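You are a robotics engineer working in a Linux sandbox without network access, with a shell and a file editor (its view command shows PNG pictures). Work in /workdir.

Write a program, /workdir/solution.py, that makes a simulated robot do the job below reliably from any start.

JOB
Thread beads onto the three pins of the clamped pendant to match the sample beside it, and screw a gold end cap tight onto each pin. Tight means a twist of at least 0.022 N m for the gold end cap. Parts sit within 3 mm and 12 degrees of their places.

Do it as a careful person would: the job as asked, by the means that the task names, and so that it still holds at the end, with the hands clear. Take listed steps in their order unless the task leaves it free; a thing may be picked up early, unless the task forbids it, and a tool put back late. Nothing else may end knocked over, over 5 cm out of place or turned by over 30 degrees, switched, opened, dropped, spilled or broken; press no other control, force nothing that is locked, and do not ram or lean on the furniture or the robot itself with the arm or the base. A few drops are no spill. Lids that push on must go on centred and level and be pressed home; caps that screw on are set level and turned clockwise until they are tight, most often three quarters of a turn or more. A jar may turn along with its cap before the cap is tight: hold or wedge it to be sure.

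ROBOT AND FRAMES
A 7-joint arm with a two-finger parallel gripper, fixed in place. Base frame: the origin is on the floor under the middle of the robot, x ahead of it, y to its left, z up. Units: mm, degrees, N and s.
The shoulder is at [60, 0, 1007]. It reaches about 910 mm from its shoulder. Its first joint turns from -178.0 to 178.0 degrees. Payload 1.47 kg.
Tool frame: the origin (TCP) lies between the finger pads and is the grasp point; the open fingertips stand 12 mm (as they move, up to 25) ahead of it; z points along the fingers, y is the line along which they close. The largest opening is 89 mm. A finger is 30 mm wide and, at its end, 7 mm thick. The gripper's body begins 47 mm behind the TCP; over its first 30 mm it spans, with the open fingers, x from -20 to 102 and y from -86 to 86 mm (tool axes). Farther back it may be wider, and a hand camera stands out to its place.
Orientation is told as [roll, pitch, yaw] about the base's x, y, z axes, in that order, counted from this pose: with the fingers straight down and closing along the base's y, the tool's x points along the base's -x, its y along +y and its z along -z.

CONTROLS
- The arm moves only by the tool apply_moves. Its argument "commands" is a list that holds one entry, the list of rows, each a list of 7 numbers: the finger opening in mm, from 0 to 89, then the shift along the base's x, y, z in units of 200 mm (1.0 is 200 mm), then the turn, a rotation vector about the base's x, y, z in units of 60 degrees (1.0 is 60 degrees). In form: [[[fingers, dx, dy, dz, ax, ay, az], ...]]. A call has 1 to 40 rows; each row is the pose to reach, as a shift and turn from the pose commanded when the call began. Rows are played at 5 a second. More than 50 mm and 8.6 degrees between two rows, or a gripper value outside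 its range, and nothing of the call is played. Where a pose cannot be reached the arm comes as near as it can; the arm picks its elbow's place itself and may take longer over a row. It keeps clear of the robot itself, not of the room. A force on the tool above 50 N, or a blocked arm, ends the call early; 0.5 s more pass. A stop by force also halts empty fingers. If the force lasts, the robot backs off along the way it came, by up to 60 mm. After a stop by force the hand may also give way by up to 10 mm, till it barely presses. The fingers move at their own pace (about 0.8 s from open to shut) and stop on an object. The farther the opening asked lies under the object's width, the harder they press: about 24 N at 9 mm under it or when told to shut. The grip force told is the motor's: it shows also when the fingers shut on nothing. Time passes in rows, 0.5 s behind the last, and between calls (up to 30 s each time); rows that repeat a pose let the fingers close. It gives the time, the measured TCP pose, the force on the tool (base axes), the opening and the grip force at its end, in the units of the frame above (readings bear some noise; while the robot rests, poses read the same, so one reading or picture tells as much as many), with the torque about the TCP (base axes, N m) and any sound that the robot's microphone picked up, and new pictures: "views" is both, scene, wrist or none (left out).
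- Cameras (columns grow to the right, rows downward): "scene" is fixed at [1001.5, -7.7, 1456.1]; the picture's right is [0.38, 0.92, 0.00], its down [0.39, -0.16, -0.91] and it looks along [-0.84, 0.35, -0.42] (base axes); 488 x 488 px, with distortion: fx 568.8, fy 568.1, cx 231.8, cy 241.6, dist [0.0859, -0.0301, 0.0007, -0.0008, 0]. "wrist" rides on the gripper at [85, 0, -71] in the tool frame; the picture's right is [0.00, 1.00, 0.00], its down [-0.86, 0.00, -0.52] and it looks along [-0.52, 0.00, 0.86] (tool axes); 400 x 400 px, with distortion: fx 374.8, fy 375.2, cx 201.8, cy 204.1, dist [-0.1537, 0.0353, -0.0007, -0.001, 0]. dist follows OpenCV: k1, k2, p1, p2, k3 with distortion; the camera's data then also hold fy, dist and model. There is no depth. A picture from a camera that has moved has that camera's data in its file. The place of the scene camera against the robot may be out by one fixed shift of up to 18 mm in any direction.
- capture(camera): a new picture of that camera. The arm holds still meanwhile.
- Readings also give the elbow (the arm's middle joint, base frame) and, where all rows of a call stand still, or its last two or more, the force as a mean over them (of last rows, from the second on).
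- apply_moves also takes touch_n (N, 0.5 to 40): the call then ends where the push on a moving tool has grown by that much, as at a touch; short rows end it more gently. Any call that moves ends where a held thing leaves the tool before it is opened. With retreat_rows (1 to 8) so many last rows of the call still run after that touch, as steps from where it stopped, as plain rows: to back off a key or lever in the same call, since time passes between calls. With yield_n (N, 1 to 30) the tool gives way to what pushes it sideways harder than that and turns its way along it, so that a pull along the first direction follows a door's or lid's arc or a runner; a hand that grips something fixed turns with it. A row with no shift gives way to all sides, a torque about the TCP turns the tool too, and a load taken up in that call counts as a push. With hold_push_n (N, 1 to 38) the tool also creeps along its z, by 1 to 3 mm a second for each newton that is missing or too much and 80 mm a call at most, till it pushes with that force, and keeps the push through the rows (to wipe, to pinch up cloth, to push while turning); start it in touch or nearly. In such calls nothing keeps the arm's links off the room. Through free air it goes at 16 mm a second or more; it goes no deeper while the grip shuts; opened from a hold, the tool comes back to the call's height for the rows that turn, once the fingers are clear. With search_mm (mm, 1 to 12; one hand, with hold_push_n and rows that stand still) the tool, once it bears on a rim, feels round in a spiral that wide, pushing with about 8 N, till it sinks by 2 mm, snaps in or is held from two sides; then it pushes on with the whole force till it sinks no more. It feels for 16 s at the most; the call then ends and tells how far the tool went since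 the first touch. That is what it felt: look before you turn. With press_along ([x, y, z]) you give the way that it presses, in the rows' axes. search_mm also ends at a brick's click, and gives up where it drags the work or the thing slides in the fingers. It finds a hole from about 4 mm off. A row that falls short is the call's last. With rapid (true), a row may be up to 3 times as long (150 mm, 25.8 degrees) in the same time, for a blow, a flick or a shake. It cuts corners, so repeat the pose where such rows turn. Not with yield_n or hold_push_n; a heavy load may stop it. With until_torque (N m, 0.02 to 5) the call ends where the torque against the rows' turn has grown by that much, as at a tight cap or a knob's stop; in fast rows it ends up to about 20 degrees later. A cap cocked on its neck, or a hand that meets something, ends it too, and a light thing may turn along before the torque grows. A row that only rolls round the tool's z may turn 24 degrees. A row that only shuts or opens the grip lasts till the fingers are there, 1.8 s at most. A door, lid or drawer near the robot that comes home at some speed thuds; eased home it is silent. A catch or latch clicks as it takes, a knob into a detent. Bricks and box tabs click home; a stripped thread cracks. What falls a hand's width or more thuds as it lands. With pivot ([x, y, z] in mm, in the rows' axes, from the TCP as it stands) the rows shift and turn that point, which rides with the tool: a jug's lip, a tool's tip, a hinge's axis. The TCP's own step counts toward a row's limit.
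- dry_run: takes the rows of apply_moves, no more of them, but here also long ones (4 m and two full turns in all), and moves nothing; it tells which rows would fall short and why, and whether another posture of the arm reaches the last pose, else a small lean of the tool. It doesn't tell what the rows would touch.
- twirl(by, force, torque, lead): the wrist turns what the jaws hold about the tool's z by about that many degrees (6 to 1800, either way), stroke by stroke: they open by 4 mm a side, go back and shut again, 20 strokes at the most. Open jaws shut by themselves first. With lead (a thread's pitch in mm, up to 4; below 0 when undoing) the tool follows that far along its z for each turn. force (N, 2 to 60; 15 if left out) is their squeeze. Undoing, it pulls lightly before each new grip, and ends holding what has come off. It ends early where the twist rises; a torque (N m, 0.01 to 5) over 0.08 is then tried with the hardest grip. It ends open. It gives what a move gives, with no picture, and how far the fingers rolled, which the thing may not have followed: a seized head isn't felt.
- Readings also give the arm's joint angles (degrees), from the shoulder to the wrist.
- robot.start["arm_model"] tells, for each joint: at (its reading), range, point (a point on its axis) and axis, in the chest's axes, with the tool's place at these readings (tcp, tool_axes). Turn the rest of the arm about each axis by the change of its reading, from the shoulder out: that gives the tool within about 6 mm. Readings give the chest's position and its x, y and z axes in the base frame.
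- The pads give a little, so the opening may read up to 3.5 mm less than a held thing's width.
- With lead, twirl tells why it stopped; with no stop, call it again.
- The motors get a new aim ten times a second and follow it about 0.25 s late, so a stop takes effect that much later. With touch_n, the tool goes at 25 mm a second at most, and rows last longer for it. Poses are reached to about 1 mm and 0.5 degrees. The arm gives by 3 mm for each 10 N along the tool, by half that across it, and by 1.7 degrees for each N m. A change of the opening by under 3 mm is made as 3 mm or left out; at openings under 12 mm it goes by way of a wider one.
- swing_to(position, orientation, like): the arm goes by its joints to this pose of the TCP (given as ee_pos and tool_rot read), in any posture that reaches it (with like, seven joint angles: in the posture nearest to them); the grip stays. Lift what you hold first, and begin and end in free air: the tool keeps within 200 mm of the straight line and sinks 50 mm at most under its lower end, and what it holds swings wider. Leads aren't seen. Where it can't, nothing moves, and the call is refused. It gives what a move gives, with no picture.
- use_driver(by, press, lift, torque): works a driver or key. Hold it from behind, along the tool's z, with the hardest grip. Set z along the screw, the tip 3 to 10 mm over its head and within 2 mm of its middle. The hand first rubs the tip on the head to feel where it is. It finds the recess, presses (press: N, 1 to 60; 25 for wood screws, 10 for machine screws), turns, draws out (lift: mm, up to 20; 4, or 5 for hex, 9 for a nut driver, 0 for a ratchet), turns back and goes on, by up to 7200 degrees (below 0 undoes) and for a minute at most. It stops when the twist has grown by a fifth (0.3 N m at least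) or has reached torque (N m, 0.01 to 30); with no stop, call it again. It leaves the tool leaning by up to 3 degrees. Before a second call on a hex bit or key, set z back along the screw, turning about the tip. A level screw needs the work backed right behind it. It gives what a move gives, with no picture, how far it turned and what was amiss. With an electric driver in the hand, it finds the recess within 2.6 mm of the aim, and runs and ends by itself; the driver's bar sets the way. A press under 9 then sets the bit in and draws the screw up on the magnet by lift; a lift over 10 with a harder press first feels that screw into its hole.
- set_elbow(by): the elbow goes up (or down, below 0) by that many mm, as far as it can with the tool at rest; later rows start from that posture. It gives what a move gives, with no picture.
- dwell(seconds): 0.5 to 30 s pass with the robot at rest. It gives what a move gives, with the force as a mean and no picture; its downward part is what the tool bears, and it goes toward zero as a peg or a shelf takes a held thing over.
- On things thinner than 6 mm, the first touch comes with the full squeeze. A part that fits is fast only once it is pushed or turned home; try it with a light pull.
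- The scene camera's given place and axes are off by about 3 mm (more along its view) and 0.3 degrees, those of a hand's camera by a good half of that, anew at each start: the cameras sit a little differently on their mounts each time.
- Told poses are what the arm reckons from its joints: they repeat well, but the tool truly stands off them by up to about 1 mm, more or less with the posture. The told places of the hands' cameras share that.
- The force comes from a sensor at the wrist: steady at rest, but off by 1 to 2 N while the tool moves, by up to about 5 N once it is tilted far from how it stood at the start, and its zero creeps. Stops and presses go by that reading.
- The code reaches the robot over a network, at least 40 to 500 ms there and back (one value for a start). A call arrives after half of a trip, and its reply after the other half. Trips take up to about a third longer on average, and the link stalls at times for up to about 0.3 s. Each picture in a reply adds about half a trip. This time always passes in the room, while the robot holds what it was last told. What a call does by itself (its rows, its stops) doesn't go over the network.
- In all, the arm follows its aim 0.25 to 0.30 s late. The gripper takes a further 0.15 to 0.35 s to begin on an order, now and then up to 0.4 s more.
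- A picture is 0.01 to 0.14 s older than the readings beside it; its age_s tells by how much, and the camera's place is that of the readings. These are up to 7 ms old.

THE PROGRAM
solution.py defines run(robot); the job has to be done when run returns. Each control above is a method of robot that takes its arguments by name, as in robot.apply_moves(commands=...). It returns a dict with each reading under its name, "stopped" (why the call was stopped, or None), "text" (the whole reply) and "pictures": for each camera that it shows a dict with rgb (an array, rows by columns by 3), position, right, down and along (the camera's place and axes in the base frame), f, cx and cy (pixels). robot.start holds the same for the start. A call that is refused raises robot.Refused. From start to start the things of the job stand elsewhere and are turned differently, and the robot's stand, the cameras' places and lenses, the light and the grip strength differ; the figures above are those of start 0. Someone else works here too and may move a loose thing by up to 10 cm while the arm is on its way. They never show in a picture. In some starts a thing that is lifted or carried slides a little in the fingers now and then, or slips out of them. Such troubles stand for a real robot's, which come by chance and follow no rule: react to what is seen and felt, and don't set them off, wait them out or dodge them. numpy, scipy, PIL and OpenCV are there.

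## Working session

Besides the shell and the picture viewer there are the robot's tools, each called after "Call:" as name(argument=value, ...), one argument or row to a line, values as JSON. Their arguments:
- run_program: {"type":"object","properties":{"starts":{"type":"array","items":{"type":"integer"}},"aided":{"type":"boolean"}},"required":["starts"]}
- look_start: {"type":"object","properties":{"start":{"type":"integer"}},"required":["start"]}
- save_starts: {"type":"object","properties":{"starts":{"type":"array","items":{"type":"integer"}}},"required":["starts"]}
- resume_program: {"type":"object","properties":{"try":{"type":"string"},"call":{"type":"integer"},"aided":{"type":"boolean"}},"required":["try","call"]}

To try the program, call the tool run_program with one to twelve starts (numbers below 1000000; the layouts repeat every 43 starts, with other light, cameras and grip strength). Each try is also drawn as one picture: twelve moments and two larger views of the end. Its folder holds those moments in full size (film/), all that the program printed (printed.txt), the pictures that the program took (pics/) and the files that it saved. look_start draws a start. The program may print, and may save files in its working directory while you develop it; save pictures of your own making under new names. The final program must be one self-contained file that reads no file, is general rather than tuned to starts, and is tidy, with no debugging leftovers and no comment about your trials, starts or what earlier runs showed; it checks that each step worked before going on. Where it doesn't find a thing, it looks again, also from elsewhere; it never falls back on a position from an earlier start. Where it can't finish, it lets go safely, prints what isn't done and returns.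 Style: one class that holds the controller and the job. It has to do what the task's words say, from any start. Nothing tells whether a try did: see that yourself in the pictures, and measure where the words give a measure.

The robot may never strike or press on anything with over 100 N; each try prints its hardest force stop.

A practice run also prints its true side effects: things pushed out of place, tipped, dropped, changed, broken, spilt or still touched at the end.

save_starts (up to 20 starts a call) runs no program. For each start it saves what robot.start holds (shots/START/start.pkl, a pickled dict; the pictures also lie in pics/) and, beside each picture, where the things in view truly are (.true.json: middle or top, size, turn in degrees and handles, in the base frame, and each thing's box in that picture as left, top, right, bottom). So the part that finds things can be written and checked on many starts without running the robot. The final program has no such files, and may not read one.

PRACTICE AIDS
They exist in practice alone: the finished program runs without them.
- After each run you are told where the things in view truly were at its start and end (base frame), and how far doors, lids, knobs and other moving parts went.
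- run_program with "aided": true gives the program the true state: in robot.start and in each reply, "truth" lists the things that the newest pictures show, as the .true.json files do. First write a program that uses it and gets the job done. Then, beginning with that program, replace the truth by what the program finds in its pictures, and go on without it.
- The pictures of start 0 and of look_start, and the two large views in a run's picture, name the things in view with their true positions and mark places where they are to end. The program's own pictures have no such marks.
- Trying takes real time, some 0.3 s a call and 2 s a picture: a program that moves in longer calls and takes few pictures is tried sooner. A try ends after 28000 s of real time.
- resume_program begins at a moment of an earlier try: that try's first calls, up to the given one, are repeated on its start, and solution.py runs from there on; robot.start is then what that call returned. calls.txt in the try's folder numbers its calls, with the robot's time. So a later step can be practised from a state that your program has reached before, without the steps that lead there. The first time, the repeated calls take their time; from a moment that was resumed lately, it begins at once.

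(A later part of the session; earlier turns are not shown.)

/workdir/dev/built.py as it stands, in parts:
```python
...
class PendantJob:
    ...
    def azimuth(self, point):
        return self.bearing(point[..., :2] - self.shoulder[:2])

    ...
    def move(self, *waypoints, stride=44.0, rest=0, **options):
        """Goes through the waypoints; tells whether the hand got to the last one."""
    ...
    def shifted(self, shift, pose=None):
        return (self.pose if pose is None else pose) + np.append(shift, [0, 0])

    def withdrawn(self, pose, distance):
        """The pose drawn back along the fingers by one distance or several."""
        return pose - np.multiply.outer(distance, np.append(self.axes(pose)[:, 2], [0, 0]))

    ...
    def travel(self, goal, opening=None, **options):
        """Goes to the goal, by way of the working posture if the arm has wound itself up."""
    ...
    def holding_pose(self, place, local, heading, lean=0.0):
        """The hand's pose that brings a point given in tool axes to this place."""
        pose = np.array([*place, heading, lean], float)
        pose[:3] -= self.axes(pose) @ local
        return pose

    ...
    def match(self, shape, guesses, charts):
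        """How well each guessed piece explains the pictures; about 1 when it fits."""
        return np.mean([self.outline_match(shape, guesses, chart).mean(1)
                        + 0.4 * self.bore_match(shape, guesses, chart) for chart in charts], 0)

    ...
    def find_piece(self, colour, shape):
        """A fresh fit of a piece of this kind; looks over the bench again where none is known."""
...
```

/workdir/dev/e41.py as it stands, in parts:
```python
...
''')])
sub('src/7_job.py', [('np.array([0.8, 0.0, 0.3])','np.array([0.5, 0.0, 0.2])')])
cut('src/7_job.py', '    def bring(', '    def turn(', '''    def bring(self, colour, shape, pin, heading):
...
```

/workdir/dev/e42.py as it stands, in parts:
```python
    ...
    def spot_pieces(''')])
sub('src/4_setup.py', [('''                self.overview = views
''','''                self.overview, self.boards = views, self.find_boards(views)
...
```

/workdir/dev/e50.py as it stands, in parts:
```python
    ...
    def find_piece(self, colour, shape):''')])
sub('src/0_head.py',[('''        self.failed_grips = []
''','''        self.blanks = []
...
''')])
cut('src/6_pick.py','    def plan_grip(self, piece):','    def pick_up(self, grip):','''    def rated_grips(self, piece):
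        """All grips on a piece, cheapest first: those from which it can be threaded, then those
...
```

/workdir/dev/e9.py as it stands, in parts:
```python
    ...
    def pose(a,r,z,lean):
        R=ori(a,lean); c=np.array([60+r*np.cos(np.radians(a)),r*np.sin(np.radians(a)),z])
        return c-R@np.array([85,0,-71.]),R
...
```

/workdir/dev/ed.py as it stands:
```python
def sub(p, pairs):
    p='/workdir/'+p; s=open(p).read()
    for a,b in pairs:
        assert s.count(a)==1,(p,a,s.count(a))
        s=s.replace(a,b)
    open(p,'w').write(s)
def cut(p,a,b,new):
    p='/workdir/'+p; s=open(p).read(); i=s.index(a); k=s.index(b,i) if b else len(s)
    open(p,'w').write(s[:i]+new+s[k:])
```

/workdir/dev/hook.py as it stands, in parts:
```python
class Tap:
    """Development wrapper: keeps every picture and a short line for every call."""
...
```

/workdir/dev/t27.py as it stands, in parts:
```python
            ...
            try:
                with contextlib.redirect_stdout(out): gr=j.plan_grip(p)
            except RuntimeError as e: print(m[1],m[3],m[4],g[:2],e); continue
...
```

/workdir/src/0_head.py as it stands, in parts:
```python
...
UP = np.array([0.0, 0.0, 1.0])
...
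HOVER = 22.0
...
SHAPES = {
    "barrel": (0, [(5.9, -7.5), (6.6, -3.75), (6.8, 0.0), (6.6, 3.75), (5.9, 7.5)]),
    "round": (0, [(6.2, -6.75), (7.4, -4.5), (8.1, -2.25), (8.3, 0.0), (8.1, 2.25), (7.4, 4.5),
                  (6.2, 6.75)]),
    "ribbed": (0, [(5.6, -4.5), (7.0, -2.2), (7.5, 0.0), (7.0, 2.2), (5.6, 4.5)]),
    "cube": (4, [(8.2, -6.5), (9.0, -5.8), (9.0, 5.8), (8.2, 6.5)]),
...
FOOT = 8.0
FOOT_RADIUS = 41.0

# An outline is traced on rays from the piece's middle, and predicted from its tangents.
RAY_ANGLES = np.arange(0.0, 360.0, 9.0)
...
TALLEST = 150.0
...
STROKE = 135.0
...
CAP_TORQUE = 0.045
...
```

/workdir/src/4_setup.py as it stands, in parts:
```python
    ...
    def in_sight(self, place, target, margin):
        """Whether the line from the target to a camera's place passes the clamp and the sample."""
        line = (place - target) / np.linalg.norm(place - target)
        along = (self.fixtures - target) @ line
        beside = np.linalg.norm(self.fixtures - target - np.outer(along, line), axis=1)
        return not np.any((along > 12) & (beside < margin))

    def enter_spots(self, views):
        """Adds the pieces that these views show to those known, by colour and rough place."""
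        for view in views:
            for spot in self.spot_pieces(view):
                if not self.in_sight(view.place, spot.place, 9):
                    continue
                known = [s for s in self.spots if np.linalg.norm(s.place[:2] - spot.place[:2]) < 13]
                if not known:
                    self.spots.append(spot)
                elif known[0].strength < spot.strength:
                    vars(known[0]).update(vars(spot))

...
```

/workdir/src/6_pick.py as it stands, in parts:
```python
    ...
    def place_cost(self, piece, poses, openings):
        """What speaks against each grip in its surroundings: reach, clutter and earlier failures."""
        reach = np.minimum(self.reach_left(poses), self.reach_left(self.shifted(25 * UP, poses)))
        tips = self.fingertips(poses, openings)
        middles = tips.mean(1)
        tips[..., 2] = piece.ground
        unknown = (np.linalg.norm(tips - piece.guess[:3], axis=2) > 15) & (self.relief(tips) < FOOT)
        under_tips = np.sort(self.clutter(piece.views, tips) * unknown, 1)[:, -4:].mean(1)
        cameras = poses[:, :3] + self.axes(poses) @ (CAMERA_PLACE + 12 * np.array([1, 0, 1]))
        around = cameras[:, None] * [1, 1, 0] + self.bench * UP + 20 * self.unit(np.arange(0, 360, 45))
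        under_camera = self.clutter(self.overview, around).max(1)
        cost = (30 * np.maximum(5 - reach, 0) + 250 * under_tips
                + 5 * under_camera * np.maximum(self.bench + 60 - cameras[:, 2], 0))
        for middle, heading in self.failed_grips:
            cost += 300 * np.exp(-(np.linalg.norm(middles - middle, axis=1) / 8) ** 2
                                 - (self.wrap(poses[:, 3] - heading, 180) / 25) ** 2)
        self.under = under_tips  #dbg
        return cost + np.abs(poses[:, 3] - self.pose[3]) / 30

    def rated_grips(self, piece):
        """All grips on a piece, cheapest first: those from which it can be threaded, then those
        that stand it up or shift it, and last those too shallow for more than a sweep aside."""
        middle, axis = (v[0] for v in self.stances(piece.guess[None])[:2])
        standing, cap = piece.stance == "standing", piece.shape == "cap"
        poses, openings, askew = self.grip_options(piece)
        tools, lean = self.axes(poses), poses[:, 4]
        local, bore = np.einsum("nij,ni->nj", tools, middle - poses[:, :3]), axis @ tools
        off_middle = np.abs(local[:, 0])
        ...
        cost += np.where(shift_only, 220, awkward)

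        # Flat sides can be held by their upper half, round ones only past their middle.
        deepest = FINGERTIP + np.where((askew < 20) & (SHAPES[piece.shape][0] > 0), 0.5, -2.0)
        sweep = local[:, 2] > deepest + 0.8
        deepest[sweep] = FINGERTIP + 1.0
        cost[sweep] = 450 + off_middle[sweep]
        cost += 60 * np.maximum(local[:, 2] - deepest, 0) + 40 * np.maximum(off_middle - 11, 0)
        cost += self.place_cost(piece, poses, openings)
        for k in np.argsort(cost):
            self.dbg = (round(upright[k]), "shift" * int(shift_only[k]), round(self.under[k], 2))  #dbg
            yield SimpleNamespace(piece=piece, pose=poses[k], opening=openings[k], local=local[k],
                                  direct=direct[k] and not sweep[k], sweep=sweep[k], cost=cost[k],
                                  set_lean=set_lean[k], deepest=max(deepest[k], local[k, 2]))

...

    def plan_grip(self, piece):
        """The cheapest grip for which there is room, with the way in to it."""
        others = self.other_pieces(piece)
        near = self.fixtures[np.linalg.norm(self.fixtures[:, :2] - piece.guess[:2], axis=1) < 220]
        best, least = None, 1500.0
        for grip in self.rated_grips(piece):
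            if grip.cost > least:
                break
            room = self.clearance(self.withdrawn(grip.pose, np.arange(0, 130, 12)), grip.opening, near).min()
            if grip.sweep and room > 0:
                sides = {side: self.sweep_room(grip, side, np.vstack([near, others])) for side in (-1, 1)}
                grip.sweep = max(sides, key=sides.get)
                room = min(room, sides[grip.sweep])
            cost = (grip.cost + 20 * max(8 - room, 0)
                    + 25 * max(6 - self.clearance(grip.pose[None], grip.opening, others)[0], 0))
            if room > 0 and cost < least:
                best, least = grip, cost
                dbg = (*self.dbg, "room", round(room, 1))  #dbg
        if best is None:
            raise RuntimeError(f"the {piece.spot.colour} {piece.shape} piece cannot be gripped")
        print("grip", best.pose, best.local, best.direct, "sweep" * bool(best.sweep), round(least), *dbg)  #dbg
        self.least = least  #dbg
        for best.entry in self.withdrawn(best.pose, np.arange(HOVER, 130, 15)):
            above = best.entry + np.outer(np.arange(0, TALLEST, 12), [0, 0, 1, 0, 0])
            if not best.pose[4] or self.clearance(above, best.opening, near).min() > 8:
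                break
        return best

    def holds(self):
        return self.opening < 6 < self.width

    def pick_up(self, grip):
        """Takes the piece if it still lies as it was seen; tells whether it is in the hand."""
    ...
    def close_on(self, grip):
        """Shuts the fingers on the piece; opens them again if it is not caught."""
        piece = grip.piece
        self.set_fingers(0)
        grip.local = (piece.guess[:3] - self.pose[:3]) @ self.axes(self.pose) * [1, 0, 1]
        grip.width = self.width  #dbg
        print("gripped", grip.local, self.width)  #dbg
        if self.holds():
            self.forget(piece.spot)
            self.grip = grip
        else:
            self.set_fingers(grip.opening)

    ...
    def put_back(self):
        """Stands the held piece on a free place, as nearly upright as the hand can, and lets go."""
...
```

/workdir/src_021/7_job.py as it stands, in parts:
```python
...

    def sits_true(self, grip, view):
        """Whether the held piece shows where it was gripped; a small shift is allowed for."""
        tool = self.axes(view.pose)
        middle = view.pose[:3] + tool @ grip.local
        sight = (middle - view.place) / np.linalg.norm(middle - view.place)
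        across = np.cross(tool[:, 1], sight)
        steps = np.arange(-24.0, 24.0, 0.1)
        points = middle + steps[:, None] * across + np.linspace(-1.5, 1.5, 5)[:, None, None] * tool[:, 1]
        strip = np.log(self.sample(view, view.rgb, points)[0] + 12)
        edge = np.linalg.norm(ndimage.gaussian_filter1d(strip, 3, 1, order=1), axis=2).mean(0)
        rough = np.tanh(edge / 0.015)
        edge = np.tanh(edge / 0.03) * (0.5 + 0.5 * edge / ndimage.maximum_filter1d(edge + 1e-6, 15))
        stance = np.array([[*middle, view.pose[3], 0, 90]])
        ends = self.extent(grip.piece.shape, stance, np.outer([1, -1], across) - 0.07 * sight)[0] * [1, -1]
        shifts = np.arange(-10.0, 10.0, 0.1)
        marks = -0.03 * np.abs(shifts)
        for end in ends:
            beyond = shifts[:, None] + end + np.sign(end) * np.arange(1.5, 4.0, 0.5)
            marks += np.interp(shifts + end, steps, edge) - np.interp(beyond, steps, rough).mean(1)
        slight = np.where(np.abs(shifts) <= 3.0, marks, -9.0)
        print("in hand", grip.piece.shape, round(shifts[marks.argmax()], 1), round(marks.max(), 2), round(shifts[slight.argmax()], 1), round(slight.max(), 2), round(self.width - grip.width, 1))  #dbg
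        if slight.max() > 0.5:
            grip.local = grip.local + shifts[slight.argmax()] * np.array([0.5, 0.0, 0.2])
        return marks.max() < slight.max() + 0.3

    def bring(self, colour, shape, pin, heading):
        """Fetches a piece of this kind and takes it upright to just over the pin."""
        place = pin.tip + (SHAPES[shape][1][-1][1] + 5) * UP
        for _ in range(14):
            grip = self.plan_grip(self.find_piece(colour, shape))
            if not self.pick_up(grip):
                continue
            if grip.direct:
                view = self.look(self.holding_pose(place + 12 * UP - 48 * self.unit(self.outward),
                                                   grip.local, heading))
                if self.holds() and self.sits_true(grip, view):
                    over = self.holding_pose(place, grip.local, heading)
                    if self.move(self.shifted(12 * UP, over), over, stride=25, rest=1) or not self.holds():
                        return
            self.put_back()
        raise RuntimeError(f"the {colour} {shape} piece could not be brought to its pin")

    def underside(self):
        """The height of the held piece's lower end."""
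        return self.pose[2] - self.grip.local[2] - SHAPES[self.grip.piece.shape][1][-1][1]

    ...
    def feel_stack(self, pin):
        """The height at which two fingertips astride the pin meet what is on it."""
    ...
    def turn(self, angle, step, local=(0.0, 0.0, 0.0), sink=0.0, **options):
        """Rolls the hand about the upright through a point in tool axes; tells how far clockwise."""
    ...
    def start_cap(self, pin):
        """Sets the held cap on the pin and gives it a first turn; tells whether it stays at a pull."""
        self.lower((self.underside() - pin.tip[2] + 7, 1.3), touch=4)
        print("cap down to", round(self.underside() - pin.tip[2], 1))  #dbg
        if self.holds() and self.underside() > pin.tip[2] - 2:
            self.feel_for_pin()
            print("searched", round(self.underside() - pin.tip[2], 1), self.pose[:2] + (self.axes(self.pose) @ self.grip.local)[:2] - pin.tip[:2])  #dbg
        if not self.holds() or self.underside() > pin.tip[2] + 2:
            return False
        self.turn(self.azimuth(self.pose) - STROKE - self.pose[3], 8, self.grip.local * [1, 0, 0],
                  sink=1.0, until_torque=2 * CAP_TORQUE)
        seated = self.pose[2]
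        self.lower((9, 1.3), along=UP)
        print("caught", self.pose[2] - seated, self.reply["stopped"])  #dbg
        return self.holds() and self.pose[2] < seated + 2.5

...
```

View /workdir/view/m.png

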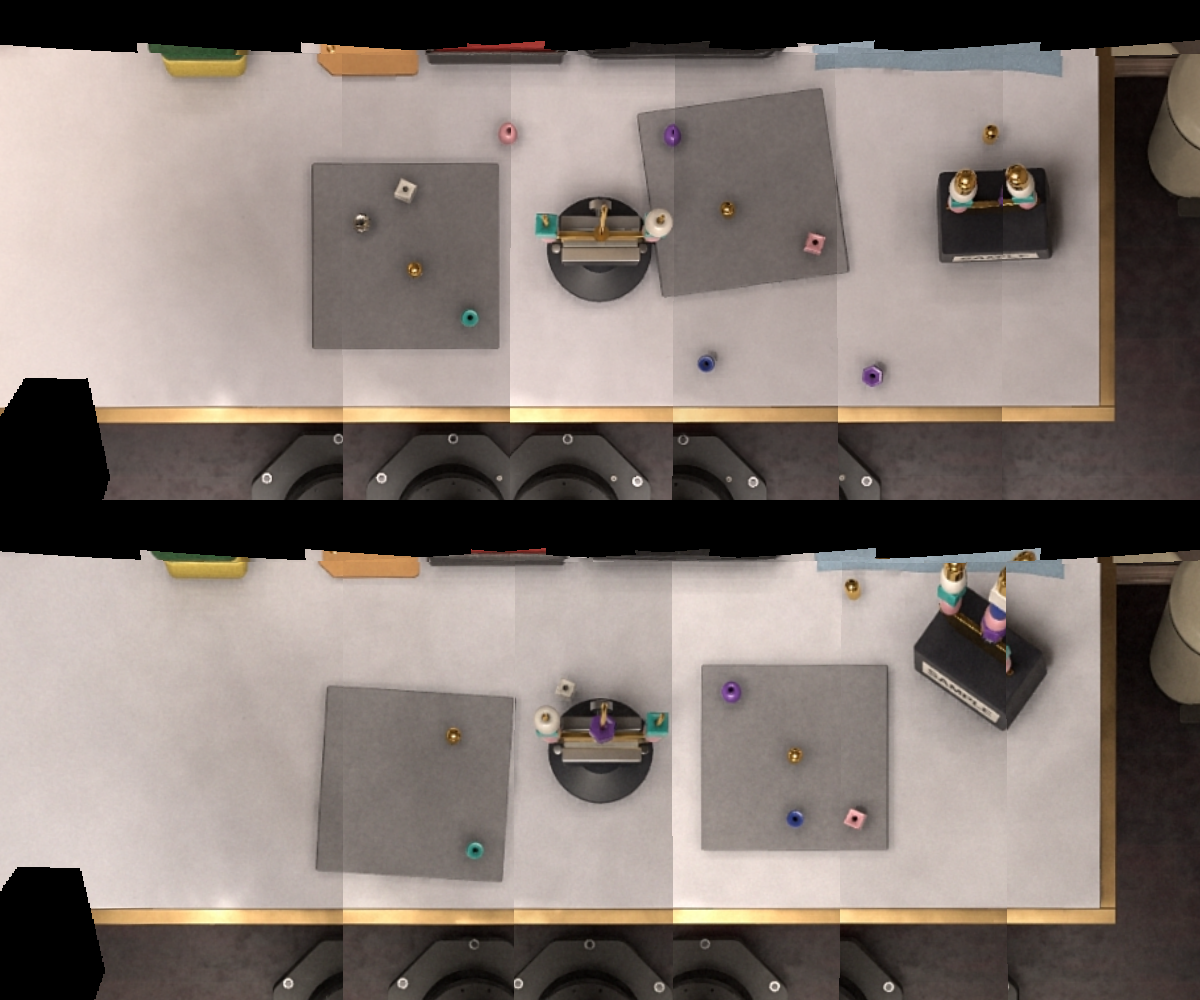

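```bash
cd /workdir/dev; cat > e51.py <<'E'
from ed import *
cut('src/7_job.py','    def sits_true(self, grip, view):','    def underside(self):','''    def bring(self, colour, shape, pin, heading):
        """Fetches a piece of this kind and takes it upright to just over the pin."""
        place = pin.tip + (SHAPES[shape][1][-1][1] + 5) * UP
        for _ in range(16):
            grip = self.plan_grip(self.find_piece(colour, shape), heading)
            if not self.pick_up(grip):
                continue
            over = self.holding_pose(place, grip.local, heading)
            if grip.direct and self.travel(self.shifted(20 * UP, over)) and self.move(over, stride=25, rest=1):
                return
            if grip.direct and np.linalg.norm(self.pose[:2] - over[:2]) < 10 and not self.holds():
                return
            self.put_back()
        raise RuntimeError(f"the {colour} {shape} piece could not be brought to its pin")

''')
sub('src/7_job.py',[('''        self.turn(self.azimuth(self.pose) - STROKE - self.pose[3], 8, self.grip.local * [1, 0, 0],
                  sink=1.0, until_torque=2 * CAP_TORQUE)
''','''        middle = self.grip.local * [1, 0, 0]
        turned = self.turn(self.azimuth(self.pose) - STROKE - self.pose[3], 8, middle, sink=1.0,
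                           until_torque=2 * CAP_TORQUE)
        if self.reply["stopped"] and self.holds():
            print("cocked", turned)  #dbg
            # A cap that binds this early is cocked, and has to come off again.
            self.turn(turned + 15, 8, middle, sink=-1.0)
''')])
sub('src/6_pick.py',[('''        return cost + np.abs(poses[:, 3] - self.pose[3]) / 30
''','''        return cost
'''),
('def rated_grips(self, piece):','def rated_grips(self, piece, heading):'),
('''        cost += self.place_cost(piece, poses, openings)
''','''        cost += self.place_cost(piece, poses, openings) + np.abs(poses[:, 3] - heading) / 15
'''),
('''    def plan_grip(self, piece):
        """The cheapest grip for which there is room, with the way in to it."""''','''    def plan_grip(self, piece, heading):
        """The cheapest grip that has room, with the way in to it; the hand is to end at this heading."""'''),
('self.rated_grips(piece):','self.rated_grips(piece, heading):'),
('''        for best.entry in self.withdrawn(best.pose, np.arange(HOVER, 130, 15)):
            above = best.entry + np.outer(np.arange(0, TALLEST, 12), [0, 0, 1, 0, 0])
''','''        for back in np.arange(HOVER, 130, 15):
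            best.entry = self.withdrawn(best.pose, back)
            above = best.entry + np.outer(np.arange(0, TALLEST, 12), [0, 0, 1, 0, 0])
'''),
('''        grip.width = self.width  #dbg
''','')])
sub('src/4_setup.py',[('''                if not self.in_sight(view.place, spot.place, 9):
                    continue
''','''                if (np.linalg.norm(spot.place - self.clamp.place) > WORK_RADIUS
                        or not self.in_sight(view.place, spot.place, 9)):
                    continue
''')])
sub('src/0_head.py',[('''FOOT_RADIUS = 41.0
''','''FOOT_RADIUS = 41.0
WORK_RADIUS = 400.0
''')])
sub('dev/t27.py',[('j.plan_grip(p)','j.plan_grip(p,j.outward+90)')])
E
python e51.py; cat > r4.py <<'E'


class Feeler(PendantJob):
    """Development only: also feels the stack after each piece, to check that reading."""
    def thread_bead(s, bead, pin):
        if pin.beads == 0 and pin is s.pins[0]: print('EMPTY'); s.feel_stack(pin)
        super().thread_bead(bead, pin)
        if pin is not s.pins[0]: print('AFTER', bead.shape); s.feel_stack(pin)
    def tighten_cap(s, pin):
        super().tighten_cap(pin); print('AFTER cap'); s.feel_stack(pin)


def run(robot):
    import builtins
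    j = (Feeler if robot.start['ee_pos'][1] > 0 else PendantJob)(Tap(robot))
    j.robot.job = j
    try: j.run()
    except KeyboardInterrupt: builtins.print('WATCHDOG')
    finally: builtins.print([l.strip() for l in open('calls.log') if l.startswith(('# Done', '# Not', '# Pin'))], j.reply['clock'])
E
cd ..; dev/build.sh r4.py
```

```text
1562 solution.py
```

Call:
run_program(
  starts=[33,25,1,4,6,7,8,9,10,12],
  aided=true,
)

```text
start 33: the program ran to its end; ended at 1105 s after 453 calls; force stops 0; side effects: none; picture: runs/026_start33/film.png
truly, at the start (base frame, mm): pink barrel bead middle [417.0, 358.0, 952.0], turned 37.0 degrees; teal cube bead middle [180.0, 506.0, 951.0], turned -134.0 degrees; white round bead middle [518.0, 388.0, 952.0], turned 92.0 degrees; silver ribbed bead middle [64.0, 619.0, 944.0], turned 79.0 degrees; purple hexagonal bead middle [503.0, 318.0, 951.0], turned -15.0 degrees; pink round bead middle [354.0, 565.0, 947.0], turned 124.0 degrees; blue barrel bead middle [438.0, 284.0, 952.0], turned 157.0 degrees; white cube bead middle [295.0, 573.0, 947.0], turned 107.0 degrees; pink barrel bead middle [253.0, 510.0, 952.0], turned 153.0 degrees; teal cube bead middle [301.0, 366.0, 946.0], turned -118.0 degrees; white round bead middle [161.0, 613.0, 947.0], turned 85.0 degrees; gold end cap middle [172.0, 548.0, 952.0], turned -178.0 degrees; gold end cap middle [532.0, 436.0, 947.0], turned 137.0 degrees; gold end cap middle [473.0, 352.0, 952.0], turned 5.0 degrees; teal barrel bead middle [225.0, 447.0, 952.0], turned -20.0 degrees; flocked bead board middle [218.0, 518.0, 942.0], turned -40.0 degrees
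truly, at the end (base frame, mm): pink barrel bead middle [365.0, 430.0, 1017.0], turned 22.0 degrees; teal cube bead middle [316.0, 479.0, 1031.0], turned 180.0 degrees; white round bead middle [318.0, 478.0, 1045.0], turned 31.0 degrees; silver ribbed bead middle [341.0, 454.0, 1014.0], turned 78.0 degrees; purple hexagonal bead middle [341.0, 454.0, 1025.0], turned -2.0 degrees; pink round bead middle [341.0, 454.0, 1038.0], turned 122.0 degrees; blue barrel bead middle [341.0, 454.0, 1052.0], turned 158.0 degrees; white cube bead middle [341.0, 454.0, 1066.0], turned 89.0 degrees; pink barrel bead middle [317.0, 478.0, 1017.0], turned -14.0 degrees; teal cube bead middle [365.0, 429.0, 1031.0], turned -94.0 degrees; white round bead middle [364.0, 431.0, 1045.0], turned 96.0 degrees; gold end cap middle [341.0, 454.0, 1081.0], turned -175.0 degrees; gold end cap middle [317.0, 478.0, 1059.0], turned 140.0 degrees; gold end cap middle [365.0, 430.0, 1059.0], turned 8.0 degrees; teal barrel bead middle [225.0, 447.0, 952.0], turned -20.0 degrees; purple round bead middle [450.0, 416.0, 952.0], turned -15.0 degrees
truly, parts that move: bench scale tare button slides from 0 (shut) to 2 (open) mm: -0 at the start, -0 to -0 on the way, -0 at the end
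['# Done: all beads are threaded and the three end caps are tight.'] 1104.5

start 25: the program ran to its end; ended at 968 s after 442 calls; force stops 0; side effects: none; picture: runs/026_start25/film.png
truly, at the start (base frame, mm): pink barrel bead middle [386.0, 201.0, 952.0], turned -46.0 degrees; teal cube bead middle [124.0, 302.0, 947.0], turned 154.0 degrees; white round bead middle [459.0, 263.0, 947.0], turned -110.0 degrees; silver ribbed bead middle [129.0, 416.0, 949.0], turned -22.0 degrees; purple hexagonal bead middle [529.0, 165.0, 949.0], turned 94.0 degrees; pink round bead middle [358.0, 353.0, 947.0], turned -130.0 degrees; blue barrel bead middle [284.0, 180.0, 947.0], turned 132.0 degrees; white cube bead middle [303.0, 403.0, 946.0], turned -56.0 degrees; pink barrel bead middle [239.0, 222.0, 947.0], turned -107.0 degrees; teal cube bead middle [408.0, 147.0, 951.0], turned 156.0 degrees; white round bead middle [231.0, 485.0, 947.0], turned -9.0 degrees; gold end cap middle [180.0, 390.0, 952.0], turned -39.0 degrees; gold end cap middle [620.0, 151.0, 947.0], turned 27.0 degrees; gold end cap middle [442.0, 172.0, 952.0], turned -26.0 degrees; pink cube bead middle [465.0, 105.0, 951.0], turned -6.0 degrees; flocked bead board middle [442.0, 172.0, 942.0], turned -26.0 degrees
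truly, at the end (base frame, mm): pink barrel bead middle [330.0, 253.0, 1017.0], turned -46.0 degrees; teal cube bead middle [281.0, 302.0, 1031.0], turned 180.0 degrees; white round bead middle [330.0, 254.0, 1045.0], turned -127.0 degrees; silver ribbed bead middle [306.0, 278.0, 1014.0], turned -22.0 degrees; purple hexagonal bead middle [306.0, 277.0, 1025.0], turned 59.0 degrees; pink round bead middle [305.0, 278.0, 1038.0], turned -132.0 degrees; blue barrel bead middle [305.0, 278.0, 1052.0], turned 132.0 degrees; white cube bead middle [306.0, 278.0, 1066.0], turned -92.0 degrees; pink barrel bead middle [282.0, 301.0, 1017.0], turned -137.0 degrees; teal cube bead middle [330.0, 253.0, 1031.0], turned 90.0 degrees; white round bead middle [282.0, 302.0, 1045.0], turned -9.0 degrees; gold end cap middle [329.0, 253.0, 1059.0], turned -36.0 degrees; gold end cap middle [305.0, 277.0, 1081.0], turned 118.0 degrees; gold end cap middle [281.0, 301.0, 1059.0], turned -23.0 degrees; purple round bead middle [419.0, 238.0, 952.0], turned -6.0 degrees; teal barrel bead middle [169.0, 312.0, 952.0], turned -22.0 degrees
truly, parts that move: bench scale tare button slides from 0 (shut) to 2 (open) mm: -0 at the start, -0 to -0 on the way, -0 at the end
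['# Done: all beads are threaded and the three end caps are tight.'] 968.2

start 1: the program ran to its end; ended at 969 s after 412 calls; force stops 0; side effects: none; picture: runs/026_start1/film.png
truly, at the start (base frame, mm): pink barrel bead middle [238.0, 352.0, 947.0], turned -52.0 degrees; teal cube bead middle [154.0, 464.0, 951.0], turned 168.0 degrees; white round bead middle [493.0, 380.0, 947.0], turned 150.0 degrees; silver ribbed bead middle [155.0, 533.0, 949.0], turned 0.0 degrees; purple hexagonal bead middle [484.0, 220.0, 951.0], turned -74.0 degrees; pink round bead middle [312.0, 446.0, 947.0], turned -2.0 degrees; blue barrel bead middle [412.0, 235.0, 952.0], turned -25.0 degrees; white cube bead middle [210.0, 589.0, 951.0], turned -33.0 degrees; pink barrel bead middle [249.0, 499.0, 952.0], turned 0.0 degrees; teal cube bead middle [320.0, 261.0, 946.0], turned -39.0 degrees; white round bead middle [155.0, 583.0, 952.0], turned 48.0 degrees; gold end cap middle [202.0, 516.0, 952.0], turned -20.0 degrees; gold end cap middle [509.0, 142.0, 947.0], turned 141.0 degrees; gold end cap middle [458.0, 247.0, 952.0], turned 72.0 degrees; teal barrel bead middle [232.0, 452.0, 952.0], turned 0.0 degrees; flocked bead board middle [202.0, 516.0, 942.0], turned -20.0 degrees
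truly, at the end (base frame, mm): pink barrel bead middle [318.0, 408.0, 1017.0], turned 23.0 degrees; teal cube bead middle [317.0, 408.0, 1031.0], turned 179.0 degrees; white round bead middle [366.0, 359.0, 1045.0], turned 155.0 degrees; silver ribbed bead middle [342.0, 384.0, 1014.0], turned 0.0 degrees; purple hexagonal bead middle [341.0, 384.0, 1025.0], turned -60.0 degrees; pink round bead middle [342.0, 384.0, 1038.0], turned 21.0 degrees; blue barrel bead middle [341.0, 384.0, 1052.0], turned -24.0 degrees; white cube bead middle [341.0, 384.0, 1066.0], turned -90.0 degrees; pink barrel bead middle [366.0, 359.0, 1017.0], turned -22.0 degrees; teal cube bead middle [365.0, 360.0, 1031.0], turned 1.0 degrees; white round bead middle [317.0, 407.0, 1045.0], turned 6.0 degrees; gold end cap middle [317.0, 407.0, 1059.0], turned -20.0 degrees; gold end cap middle [341.0, 383.0, 1081.0], turned -140.0 degrees; gold end cap middle [365.0, 359.0, 1059.0], turned 74.0 degrees; purple round bead middle [447.0, 341.0, 952.0], turned -25.0 degrees; teal barrel bead middle [232.0, 452.0, 952.0], turned 0.0 degrees
truly, parts that move: bench scale tare button slides from 0 (shut) to 2 (open) mm: -0 at the start, -0 to -0 on the way, -0 at the end
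['# Done: all beads are threaded and the three end caps are tight.'] 969.1

start 4: the program ran to its end; ended at 881 s after 376 calls; force stops 0; side effects: none; picture: runs/026_start4/film.png
truly, at the start (base frame, mm): pink barrel bead middle [601.0, -136.0, 952.0], turned -62.0 degrees; teal cube bead middle [455.0, 118.0, 946.0], turned -80.0 degrees; white round bead middle [676.0, -164.0, 952.0], turned 56.0 degrees; silver ribbed bead middle [582.0, 120.0, 949.0], turned 120.0 degrees; purple hexagonal bead middle [461.0, -289.0, 946.0], turned 25.0 degrees; pink round bead middle [679.0, -52.0, 947.0], turned -49.0 degrees; blue barrel bead middle [471.0, -156.0, 947.0], turned -105.0 degrees; white cube bead middle [607.0, 85.0, 951.0], turned -70.0 degrees; pink barrel bead middle [580.0, 39.0, 952.0], turned -44.0 degrees; teal cube bead middle [552.0, -143.0, 951.0], turned -62.0 degrees; white round bead middle [630.0, 221.0, 947.0], turned 101.0 degrees; gold end cap middle [545.0, 78.0, 952.0], turned -22.0 degrees; gold end cap middle [654.0, -383.0, 947.0], turned 5.0 degrees; gold end cap middle [592.0, -173.0, 952.0], turned 135.0 degrees; sample pendant stand middle [583.0, -386.0, 1014.0], turned -88.0 degrees; pink cube bead middle [565.0, -242.0, 951.0], turned -62.0 degrees
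truly, at the end (base frame, mm): pink barrel bead middle [563.0, -104.0, 1017.0], turned -46.0 degrees; teal cube bead middle [562.0, -36.0, 1031.0], turned -137.0 degrees; white round bead middle [562.0, -105.0, 1045.0], turned 68.0 degrees; silver ribbed bead middle [563.0, -70.0, 1014.0], turned 113.0 degrees; purple hexagonal bead middle [562.0, -70.0, 1025.0], turned 16.0 degrees; pink round bead middle [563.0, -70.0, 1038.0], turned -49.0 degrees; blue barrel bead middle [562.0, -70.0, 1052.0], turned -110.0 degrees; white cube bead middle [562.0, -70.0, 1066.0], turned -45.0 degrees; pink barrel bead middle [562.0, -36.0, 1017.0], turned -44.0 degrees; teal cube bead middle [562.0, -104.0, 1031.0], turned -45.0 degrees; white round bead middle [562.0, -36.0, 1045.0], turned 101.0 degrees; gold end cap middle [562.0, -36.0, 1059.0], turned -21.0 degrees; gold end cap middle [562.0, -70.0, 1081.0], turned 141.0 degrees; gold end cap middle [562.0, -104.0, 1059.0], turned 152.0 degrees; purple round bead middle [651.0, -129.0, 952.0], turned -62.0 degrees; teal barrel bead middle [507.0, 35.0, 952.0], turned -70.0 degrees
truly, parts that move: bench scale tare button slides from 0 (shut) to 2 (open) mm: -0 at the start, -0 to -0 on the way, -0 at the end
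['# Done: all beads are threaded and the three end caps are tight.'] 880.5

start 6: the program ran to its end; ended at 918 s after 440 calls; force stops 0; side effects: none; picture: runs/026_start6/film.png
truly, at the start (base frame, mm): pink barrel bead middle [387.0, 464.0, 947.0], turned -54.0 degrees; teal cube bead middle [140.0, 488.0, 951.0], turned 174.0 degrees; white round bead middle [482.0, 328.0, 952.0], turned -100.0 degrees; silver ribbed bead middle [120.0, 535.0, 949.0], turned 167.0 degrees; purple hexagonal bead middle [447.0, 270.0, 951.0], turned -25.0 degrees; pink round bead middle [340.0, 566.0, 947.0], turned -42.0 degrees; blue barrel bead middle [342.0, 240.0, 947.0], turned -49.0 degrees; white cube bead middle [348.0, 517.0, 946.0], turned -22.0 degrees; pink barrel bead middle [359.0, 415.0, 947.0], turned -16.0 degrees; teal cube bead middle [220.0, 365.0, 946.0], turned -154.0 degrees; white round bead middle [226.0, 653.0, 947.0], turned 135.0 degrees; gold end cap middle [155.0, 526.0, 952.0], turned -39.0 degrees; gold end cap middle [554.0, 298.0, 947.0], turned 50.0 degrees; gold end cap middle [398.0, 336.0, 952.0], turned -99.0 degrees; teal barrel bead middle [163.0, 456.0, 952.0], turned -19.0 degrees; flocked bead board middle [155.0, 526.0, 942.0], turned -39.0 degrees
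truly, at the end (base frame, mm): pink barrel bead middle [282.0, 443.0, 1017.0], turned -68.0 degrees; teal cube bead middle [281.0, 443.0, 1031.0], turned 179.0 degrees; white round bead middle [330.0, 395.0, 1045.0], turned -83.0 degrees; silver ribbed bead middle [306.0, 418.0, 1014.0], turned 155.0 degrees; purple hexagonal bead middle [306.0, 419.0, 1025.0], turned -61.0 degrees; pink round bead middle [306.0, 419.0, 1038.0], turned 3.0 degrees; blue barrel bead middle [306.0, 419.0, 1052.0], turned -33.0 degrees; white cube bead middle [305.0, 419.0, 1066.0], turned -2.0 degrees; teal cube bead middle [330.0, 395.0, 1031.0], turned 179.0 degrees; white round bead middle [281.0, 443.0, 1045.0], turned 146.0 degrees; gold end cap middle [281.0, 443.0, 1059.0], turned -52.0 degrees; gold end cap middle [305.0, 419.0, 1081.0], turned 52.0 degrees; gold end cap middle [330.0, 395.0, 1059.0], turned -66.0 degrees; purple round bead middle [412.0, 376.0, 952.0], turned -25.0 degrees; teal barrel bead middle [163.0, 456.0, 952.0], turned -19.0 degrees; flocked bead board middle [412.0, 305.0, 942.0], turned -45.0 degrees
truly, parts that move: bench scale tare button slides from 0 (shut) to 2 (open) mm: -0 at the start, -0 to -0 on the way, -0 at the end
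['# Done: all beads are threaded and the three end caps are tight.'] 917.8

start 7: the program ran to its end; ended at 946 s after 420 calls; force stops 0; side effects: none; picture: runs/026_start7/film.png
truly, at the start (base frame, mm): pink barrel bead middle [284.0, 337.0, 947.0], turned -116.0 degrees; teal cube bead middle [145.0, 510.0, 951.0], turned -19.0 degrees; white round bead middle [453.0, 429.0, 947.0], turned 106.0 degrees; silver ribbed bead middle [26.0, 599.0, 944.0], turned -50.0 degrees; purple hexagonal bead middle [447.0, 270.0, 951.0], turned -25.0 degrees; pink round bead middle [282.0, 541.0, 947.0], turned -159.0 degrees; blue barrel bead middle [375.0, 252.0, 952.0], turned -16.0 degrees; white cube bead middle [256.0, 612.0, 946.0], turned 26.0 degrees; pink barrel bead middle [215.0, 518.0, 952.0], turned -19.0 degrees; teal cube bead middle [248.0, 360.0, 946.0], turned 159.0 degrees; white round bead middle [221.0, 661.0, 947.0], turned 179.0 degrees; gold end cap middle [176.0, 549.0, 952.0], turned -39.0 degrees; gold end cap middle [561.0, 346.0, 947.0], turned 42.0 degrees; gold end cap middle [411.0, 306.0, 952.0], turned -45.0 degrees; teal barrel bead middle [183.0, 479.0, 952.0], turned -19.0 degrees; purple round bead middle [411.0, 376.0, 952.0], turned -25.0 degrees
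truly, at the end (base frame, mm): pink barrel bead middle [329.0, 395.0, 1017.0], turned -11.0 degrees; teal cube bead middle [281.0, 444.0, 1031.0], turned 2.0 degrees; white round bead middle [330.0, 395.0, 1045.0], turned 115.0 degrees; silver ribbed bead middle [305.0, 419.0, 1014.0], turned -50.0 degrees; purple hexagonal bead middle [306.0, 419.0, 1025.0], turned 3.0 degrees; pink round bead middle [305.0, 419.0, 1038.0], turned -179.0 degrees; blue barrel bead middle [305.0, 419.0, 1052.0], turned -21.0 degrees; white cube bead middle [305.0, 419.0, 1066.0], turned 91.0 degrees; pink barrel bead middle [281.0, 443.0, 1017.0], turned -11.0 degrees; teal cube bead middle [329.0, 395.0, 1031.0], turned -89.0 degrees; white round bead middle [281.0, 443.0, 1045.0], turned 159.0 degrees; gold end cap middle [281.0, 443.0, 1059.0], turned -82.0 degrees; gold end cap middle [305.0, 419.0, 1081.0], turned 132.0 degrees; gold end cap middle [329.0, 395.0, 1059.0], turned -57.0 degrees; purple round bead middle [411.0, 376.0, 952.0], turned -25.0 degrees; teal barrel bead middle [183.0, 479.0, 952.0], turned -19.0 degrees
truly, parts that move: bench scale tare button slides from 0 (shut) to 2 (open) mm: -0 at the start, -0 to -0 on the way, -0 at the end
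['# Done: all beads are threaded and the three end caps are tight.'] 946.4

start 8: the program ran to its end; ended at 863 s after 401 calls; force stops 0; side effects: none; picture: runs/026_start8/film.png
truly, at the start (base frame, mm): pink barrel bead middle [241.0, 315.0, 947.0], turned 81.0 degrees; teal cube bead middle [127.0, 436.0, 951.0], turned -120.0 degrees; white round bead middle [470.0, 305.0, 947.0], turned 91.0 degrees; silver ribbed bead middle [170.0, 609.0, 944.0], turned 138.0 degrees; purple hexagonal bead middle [474.0, 165.0, 951.0], turned -64.0 degrees; pink round bead middle [332.0, 440.0, 947.0], turned -6.0 degrees; blue barrel bead middle [350.0, 176.0, 952.0], turned -92.0 degrees; white cube bead middle [242.0, 476.0, 951.0], turned 20.0 degrees; pink barrel bead middle [343.0, 390.0, 947.0], turned 35.0 degrees; teal cube bead middle [316.0, 204.0, 951.0], turned -25.0 degrees; white round bead middle [302.0, 494.0, 947.0], turned -62.0 degrees; gold end cap middle [153.0, 477.0, 952.0], turned 118.0 degrees; gold end cap middle [397.0, 337.0, 947.0], turned 17.0 degrees; gold end cap middle [425.0, 201.0, 952.0], turned -76.0 degrees; teal barrel bead middle [192.0, 383.0, 952.0], turned -25.0 degrees; flocked bead board middle [192.0, 454.0, 942.0], turned -45.0 degrees
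truly, at the end (base frame, mm): pink barrel bead middle [281.0, 373.0, 1017.0], turned 7.0 degrees; teal cube bead middle [281.0, 373.0, 1031.0], turned -89.0 degrees; white round bead middle [330.0, 324.0, 1045.0], turned 91.0 degrees; silver ribbed bead middle [306.0, 349.0, 1014.0], turned 138.0 degrees; purple hexagonal bead middle [305.0, 349.0, 1025.0], turned -57.0 degrees; pink round bead middle [305.0, 349.0, 1038.0], turned 38.0 degrees; blue barrel bead middle [305.0, 348.0, 1052.0], turned -91.0 degrees; white cube bead middle [306.0, 348.0, 1066.0], turned 2.0 degrees; pink barrel bead middle [330.0, 325.0, 1017.0], turned 2.0 degrees; teal cube bead middle [330.0, 324.0, 1031.0], turned 1.0 degrees; white round bead middle [281.0, 372.0, 1045.0], turned -66.0 degrees; gold end cap middle [305.0, 348.0, 1081.0], turned 119.0 degrees; gold end cap middle [329.0, 324.0, 1059.0], turned 4.0 degrees; gold end cap middle [281.0, 372.0, 1059.0], turned -72.0 degrees; teal barrel bead middle [192.0, 383.0, 952.0], turned -25.0 degrees; purple round bead middle [414.0, 268.0, 952.0], turned -28.0 degrees
truly, parts that move: bench scale tare button slides from 0 (shut) to 2 (open) mm: -0 at the start, -0 to -0 on the way, -0 at the end
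['# Done: all beads are threaded and the three end caps are tight.'] 862.8

start 9: the program ran to its end; ended at 1035 s after 440 calls; force stops 1, the hardest at 50 N; side effects: none; picture: runs/026_start9/film.png
truly, at the start (base frame, mm): pink barrel bead middle [370.0, 343.0, 947.0], turned -20.0 degrees; teal cube bead middle [247.0, 416.0, 951.0], turned -135.0 degrees; white round bead middle [521.0, 434.0, 947.0], turned -41.0 degrees; silver ribbed bead middle [224.0, 490.0, 949.0], turned -74.0 degrees; purple hexagonal bead middle [561.0, 221.0, 951.0], turned -114.0 degrees; pink round bead middle [382.0, 455.0, 952.0], turned 91.0 degrees; blue barrel bead middle [482.0, 235.0, 952.0], turned -25.0 degrees; white cube bead middle [426.0, 437.0, 946.0], turned 67.0 degrees; pink barrel bead middle [321.0, 432.0, 952.0], turned -29.0 degrees; teal cube bead middle [351.0, 295.0, 946.0], turned 66.0 degrees; white round bead middle [299.0, 621.0, 947.0], turned -86.0 degrees; gold end cap middle [268.0, 493.0, 952.0], turned 110.0 degrees; gold end cap middle [646.0, 333.0, 947.0], turned 146.0 degrees; gold end cap middle [517.0, 270.0, 952.0], turned -45.0 degrees; pink cube bead middle [518.0, 200.0, 951.0], turned -25.0 degrees; teal barrel bead middle [284.0, 399.0, 952.0], turned -29.0 degrees
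truly, at the end (base frame, mm): teal cube bead middle [387.0, 407.0, 1031.0], turned -178.0 degrees; white round bead middle [435.0, 360.0, 1045.0], turned -18.0 degrees; silver ribbed bead middle [412.0, 383.0, 1014.0], turned -70.0 degrees; purple hexagonal bead middle [411.0, 384.0, 1025.0], turned -121.0 degrees; pink round bead middle [412.0, 384.0, 1038.0], turned 76.0 degrees; blue barrel bead middle [411.0, 384.0, 1052.0], turned -24.0 degrees; white cube bead middle [412.0, 384.0, 1066.0], turned 90.0 degrees; pink barrel bead middle [387.0, 407.0, 1017.0], turned 92.0 degrees; white round bead middle [388.0, 407.0, 1045.0], turned -37.0 degrees; gold end cap middle [411.0, 383.0, 1081.0], turned 113.0 degrees; gold end cap middle [387.0, 407.0, 1059.0], turned -179.0 degrees; gold end cap middle [435.0, 359.0, 1059.0], turned -58.0 degrees; purple round bead middle [517.0, 341.0, 952.0], turned -25.0 degrees; teal barrel bead middle [284.0, 399.0, 952.0], turned -29.0 degrees; flocked bead board middle [288.0, 470.0, 942.0], turned -49.0 degrees; flocked bead board middle [517.0, 270.0, 942.0], turned -45.0 degrees
truly, parts that move: bench scale tare button slides from 0 (shut) to 2 (open) mm: -0 at the start, -0 to -0 on the way, -0 at the end
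['# Done: all beads are threaded and the three end caps are tight.'] 1034.5

start 10: the program ran to its end; ended at 845 s after 394 calls; force stops 0; side effects: none; picture: runs/026_start10/film.png
truly, at the start (base frame, mm): pink barrel bead middle [315.0, 282.0, 952.0], turned -34.0 degrees; teal cube bead middle [41.0, 403.0, 949.0], turned -19.0 degrees; white round bead middle [454.0, 305.0, 947.0], turned 8.0 degrees; silver ribbed bead middle [82.0, 582.0, 944.0], turned -72.0 degrees; purple hexagonal bead middle [388.0, 231.0, 951.0], turned 155.0 degrees; pink round bead middle [335.0, 403.0, 947.0], turned -106.0 degrees; blue barrel bead middle [316.0, 200.0, 952.0], turned -73.0 degrees; white cube bead middle [200.0, 526.0, 946.0], turned -68.0 degrees; pink barrel bead middle [144.0, 355.0, 947.0], turned -25.0 degrees; teal cube bead middle [152.0, 286.0, 946.0], turned -38.0 degrees; white round bead middle [149.0, 571.0, 947.0], turned 155.0 degrees; gold end cap middle [101.0, 462.0, 952.0], turned -40.0 degrees; gold end cap middle [459.0, 199.0, 947.0], turned 82.0 degrees; gold end cap middle [341.0, 235.0, 952.0], turned -45.0 degrees; sample pendant stand middle [420.0, 59.0, 1014.0], turned -66.0 degrees; pink cube bead middle [341.0, 164.0, 951.0], turned -25.0 degrees
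truly, at the end (base frame, mm): pink barrel bead middle [259.0, 324.0, 1017.0], turned -33.0 degrees; teal cube bead middle [210.0, 372.0, 1031.0], turned 0.0 degrees; white round bead middle [259.0, 324.0, 1045.0], turned 8.0 degrees; silver ribbed bead middle [235.0, 348.0, 1014.0], turned -67.0 degrees; purple hexagonal bead middle [235.0, 348.0, 1025.0], turned 179.0 degrees; pink round bead middle [235.0, 349.0, 1038.0], turned -113.0 degrees; blue barrel bead middle [235.0, 348.0, 1052.0], turned -70.0 degrees; white cube bead middle [235.0, 348.0, 1066.0], turned -91.0 degrees; pink barrel bead middle [210.0, 373.0, 1017.0], turned 67.0 degrees; teal cube bead middle [259.0, 324.0, 1031.0], turned -2.0 degrees; white round bead middle [211.0, 372.0, 1045.0], turned 157.0 degrees; gold end cap middle [211.0, 372.0, 1059.0], turned -112.0 degrees; gold end cap middle [235.0, 348.0, 1081.0], turned 86.0 degrees; gold end cap middle [259.0, 324.0, 1059.0], turned -60.0 degrees; purple round bead middle [341.0, 306.0, 952.0], turned -25.0 degrees; teal barrel bead middle [108.0, 391.0, 952.0], turned -20.0 degrees
truly, parts that move: bench scale tare button slides from 0 (shut) to 2 (open) mm: -0 at the start, -0 to -0 on the way, -0 at the end
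['# Done: all beads are threaded and the three end caps are tight.'] 845.4

start 12: the program ran to its end; ended at 829 s after 369 calls; force stops 0; side effects: none; picture: runs/026_start12/film.png
truly, at the start (base frame, mm): pink barrel bead middle [473.0, -417.0, 947.0], turned -53.0 degrees; teal cube bead middle [503.0, -178.0, 951.0], turned -128.0 degrees; white round bead middle [353.0, -539.0, 952.0], turned 92.0 degrees; silver ribbed bead middle [584.0, -170.0, 949.0], turned 7.0 degrees; purple hexagonal bead middle [277.0, -494.0, 951.0], turned 36.0 degrees; pink round bead middle [568.0, -393.0, 947.0], turned -156.0 degrees; blue barrel bead middle [270.0, -447.0, 952.0], turned -115.0 degrees; white cube bead middle [655.0, -298.0, 946.0], turned -98.0 degrees; pink barrel bead middle [462.0, -329.0, 947.0], turned 44.0 degrees; teal cube bead middle [377.0, -292.0, 946.0], turned 105.0 degrees; white round bead middle [594.0, -344.0, 947.0], turned 178.0 degrees; gold end cap middle [530.0, -220.0, 952.0], turned -148.0 degrees; gold end cap middle [404.0, -534.0, 947.0], turned 126.0 degrees; gold end cap middle [324.0, -474.0, 952.0], turned -47.0 degrees; pink cube bead middle [235.0, -482.0, 951.0], turned -115.0 degrees; sample pendant stand middle [149.0, -551.0, 1014.0], turned -160.0 degrees
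truly, at the end (base frame, mm): pink barrel bead middle [395.0, -400.0, 1017.0], turned -143.0 degrees; teal cube bead middle [443.0, -352.0, 1031.0], turned -90.0 degrees; white round bead middle [394.0, -400.0, 1045.0], turned 93.0 degrees; silver ribbed bead middle [419.0, -377.0, 1014.0], turned 8.0 degrees; purple hexagonal bead middle [419.0, -376.0, 1025.0], turned 30.0 degrees; pink round bead middle [419.0, -377.0, 1038.0], turned -157.0 degrees; blue barrel bead middle [419.0, -376.0, 1052.0], turned -112.0 degrees; white cube bead middle [419.0, -376.0, 1066.0], turned -90.0 degrees; pink barrel bead middle [443.0, -352.0, 1017.0], turned 47.0 degrees; teal cube bead middle [395.0, -400.0, 1031.0], turned 90.0 degrees; white round bead middle [443.0, -352.0, 1045.0], turned 177.0 degrees; gold end cap middle [419.0, -376.0, 1081.0], turned -145.0 degrees; gold end cap middle [443.0, -352.0, 1059.0], turned 128.0 degrees; gold end cap middle [395.0, -400.0, 1059.0], turned -15.0 degrees; purple round bead middle [376.0, -482.0, 952.0], turned -115.0 degrees; flocked bead board middle [306.0, -482.0, 942.0], turned -135.0 degrees
truly, parts that move: bench scale tare button slides from 0 (shut) to 2 (open) mm: -0 at the start, -0 to -0 on the way, -0 at the end
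['# Done: all beads are threaded and the three end caps are tight.'] 828.7
```

```bash
cd /workdir; cat > dev/A.py <<'E'
import sys,glob,re
# anomalies of runs
for d in sorted(glob.glob(f'/workdir/runs/{sys.argv[1]}*')):
    L=open(d+'/calls.log').read().split('\n'); out=[]; leads=[]; n=dict(setdown=0,inspect=0,blank=0)
    turned=[]
    for k,l in enumerate(L):
        if re.match(r'# (MISREAD|lost|searched|swept|cocked|travel short|swing refused|Not|The hand)',l) or 'passed its limit' in l or 'blocked' in l: out.append(l[:110] if l[0]=='#' else l[:75]+'..'+l[l.find('stopped'):][:70])
        if l.startswith('# gripped') and float(l.split()[-1])<6: out.append(l)
        if l.startswith('# hover') and (float(l.split()[-1])<0.33 or max(abs(float(x)) for x in re.findall(r'-?[\d.]+',l)[:2])>2): out.append(l)
        if l.startswith('# touched') and float(l.split()[-1])>1.5: out.append(l[:15])
        if l.startswith('# stack') and not L[k-1].startswith(('# AFTER','# EMPTY')) and len(sys.argv)>2: out.append(l)
        if l.startswith('# down to') and abs(float(l.split()[4]))>2.2: out.append(l)
        if l.startswith('# set down'): n['setdown']+=1
        if l.startswith('# inspect'):
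            n['inspect']+=1; n['blank']+=float(l.split('|')[0].split()[-1])<0.35
        m=re.match(r'#   tints \S+ \S+ \w+ \w+ \S+ \w+ \S+ (\S+)',l)
        if m: leads.append(float(m[1]))
        if l.startswith('# stroke 4'): turned.append(l.split()[3])
    print(d.split('/')[-1],n,'lead',min(leads) if leads else None,'turned',turned)
    for o in out[:14]: print('    ',o)
E
python dev/A.py 026; grep -A8 '^# AFTER\|^# EMPTY' runs/026_start33/calls.log | grep '^# [AEs]' | paste - - | cut -c1-60;  grep -h -A8 '^# AFTER\|^# EMPTY' runs/026_start{1,7,9}/calls.log | grep '^# stack' | awk '{printf "%s/%s ", $3,$4}'
```

```text
026_start1 {'setdown': 1, 'inspect': 20, 'blank': 1} lead None turned ['911', '871', '866']
     # down to -1.2 48.3 12.7
     # searched -49.1 [-1.14  1.59]
026_start10 {'setdown': 1, 'inspect': 20, 'blank': 0} lead None turned ['874', '909', '891']
026_start12 {'setdown': 2, 'inspect': 21, 'blank': 0} lead None turned ['850', '874', '853']
026_start25 {'setdown': 3, 'inspect': 25, 'blank': 2} lead None turned ['877', '893', '878']
026_start33 {'setdown': 2, 'inspect': 24, 'blank': 2} lead None turned ['880', '885', '882']
     # hover [ 3.   -0.71] 0.37
026_start4 {'setdown': 3, 'inspect': 27, 'blank': 0} lead None turned ['873', '865', '870']
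026_start6 {'setdown': 2, 'inspect': 21, 'blank': 2} lead None turned ['898', '880', '888']
026_start7 {'setdown': 2, 'inspect': 22, 'blank': 1} lead None turned ['879', '895', '897']
     # hover [2.75 3.  ] 0.01
026_start8 {'setdown': 1, 'inspect': 18, 'blank': 0} lead None turned ['874', '903', '869']
026_start9 {'setdown': 4, 'inspect': 26, 'blank': 0} lead None turned ['867', '890', '879']
     232 apply 22  t=615.3 p=[399.4, 401.6, 1096.4] r=[-0.1, -15.6, -141.8] F=[-..stopped in row 21: the force on the tool passed its limit at 50 N (the
     # travel short [ 399.4   401.6  1096.4    38.17  -15.6 ] [438.98 447.5  990.51  38.52 -15.  ] stopped in row 2
# EMPTY	# stack 0.9 -48.6
# AFTER barrel	# stack 0.7 -33.6
# AFTER cube	# stack 0.8 -20.3
# AFTER round	# stack 0.1 -7.3
# AFTER ribbed	# stack 0.7 -60.6
# AFTER hexagonal	# stack 0.5 -48.6
# AFTER round	# stack 0.3 -35.1
# AFTER barrel	# stack -0.1 -20.3
# AFTER cube	# stack 0.1 -6.9
# AFTER cap	# stack 14.9 7.5
# AFTER cap	# stack 14.6 7.2
# AFTER cap	# stack 12.2 5.2
0.8/-48.7 0.7/-32.8 0.5/-19.8 -0.1/-6.7 0.7/-60.6 0.5/-48.6 -0.2/-35.6 0.1/-20.1 0.2/-6.8 13.4/6.0 12.6/5.9 13.0/6.0 0.7/-49.1 0.6/-33.2 0.4/-20.2 -0.3/-7.2 0.6/-61.5 0.3/-49.5 0.4/-35.8 0.3/-20.7 -0.5/-8.2 13.3/5.7 14.3/7.4 12.2/4.4 1.0/-48.2 1.0/-33.0 0.5/-20.4 0.2/-7.0 0.8/-60.5 0.8/-48.3 -0.3/-35.7 0.1/-20.1 0.4/-6.6 13.8/6.6 12.2/5.0 13.7/6.7 
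```

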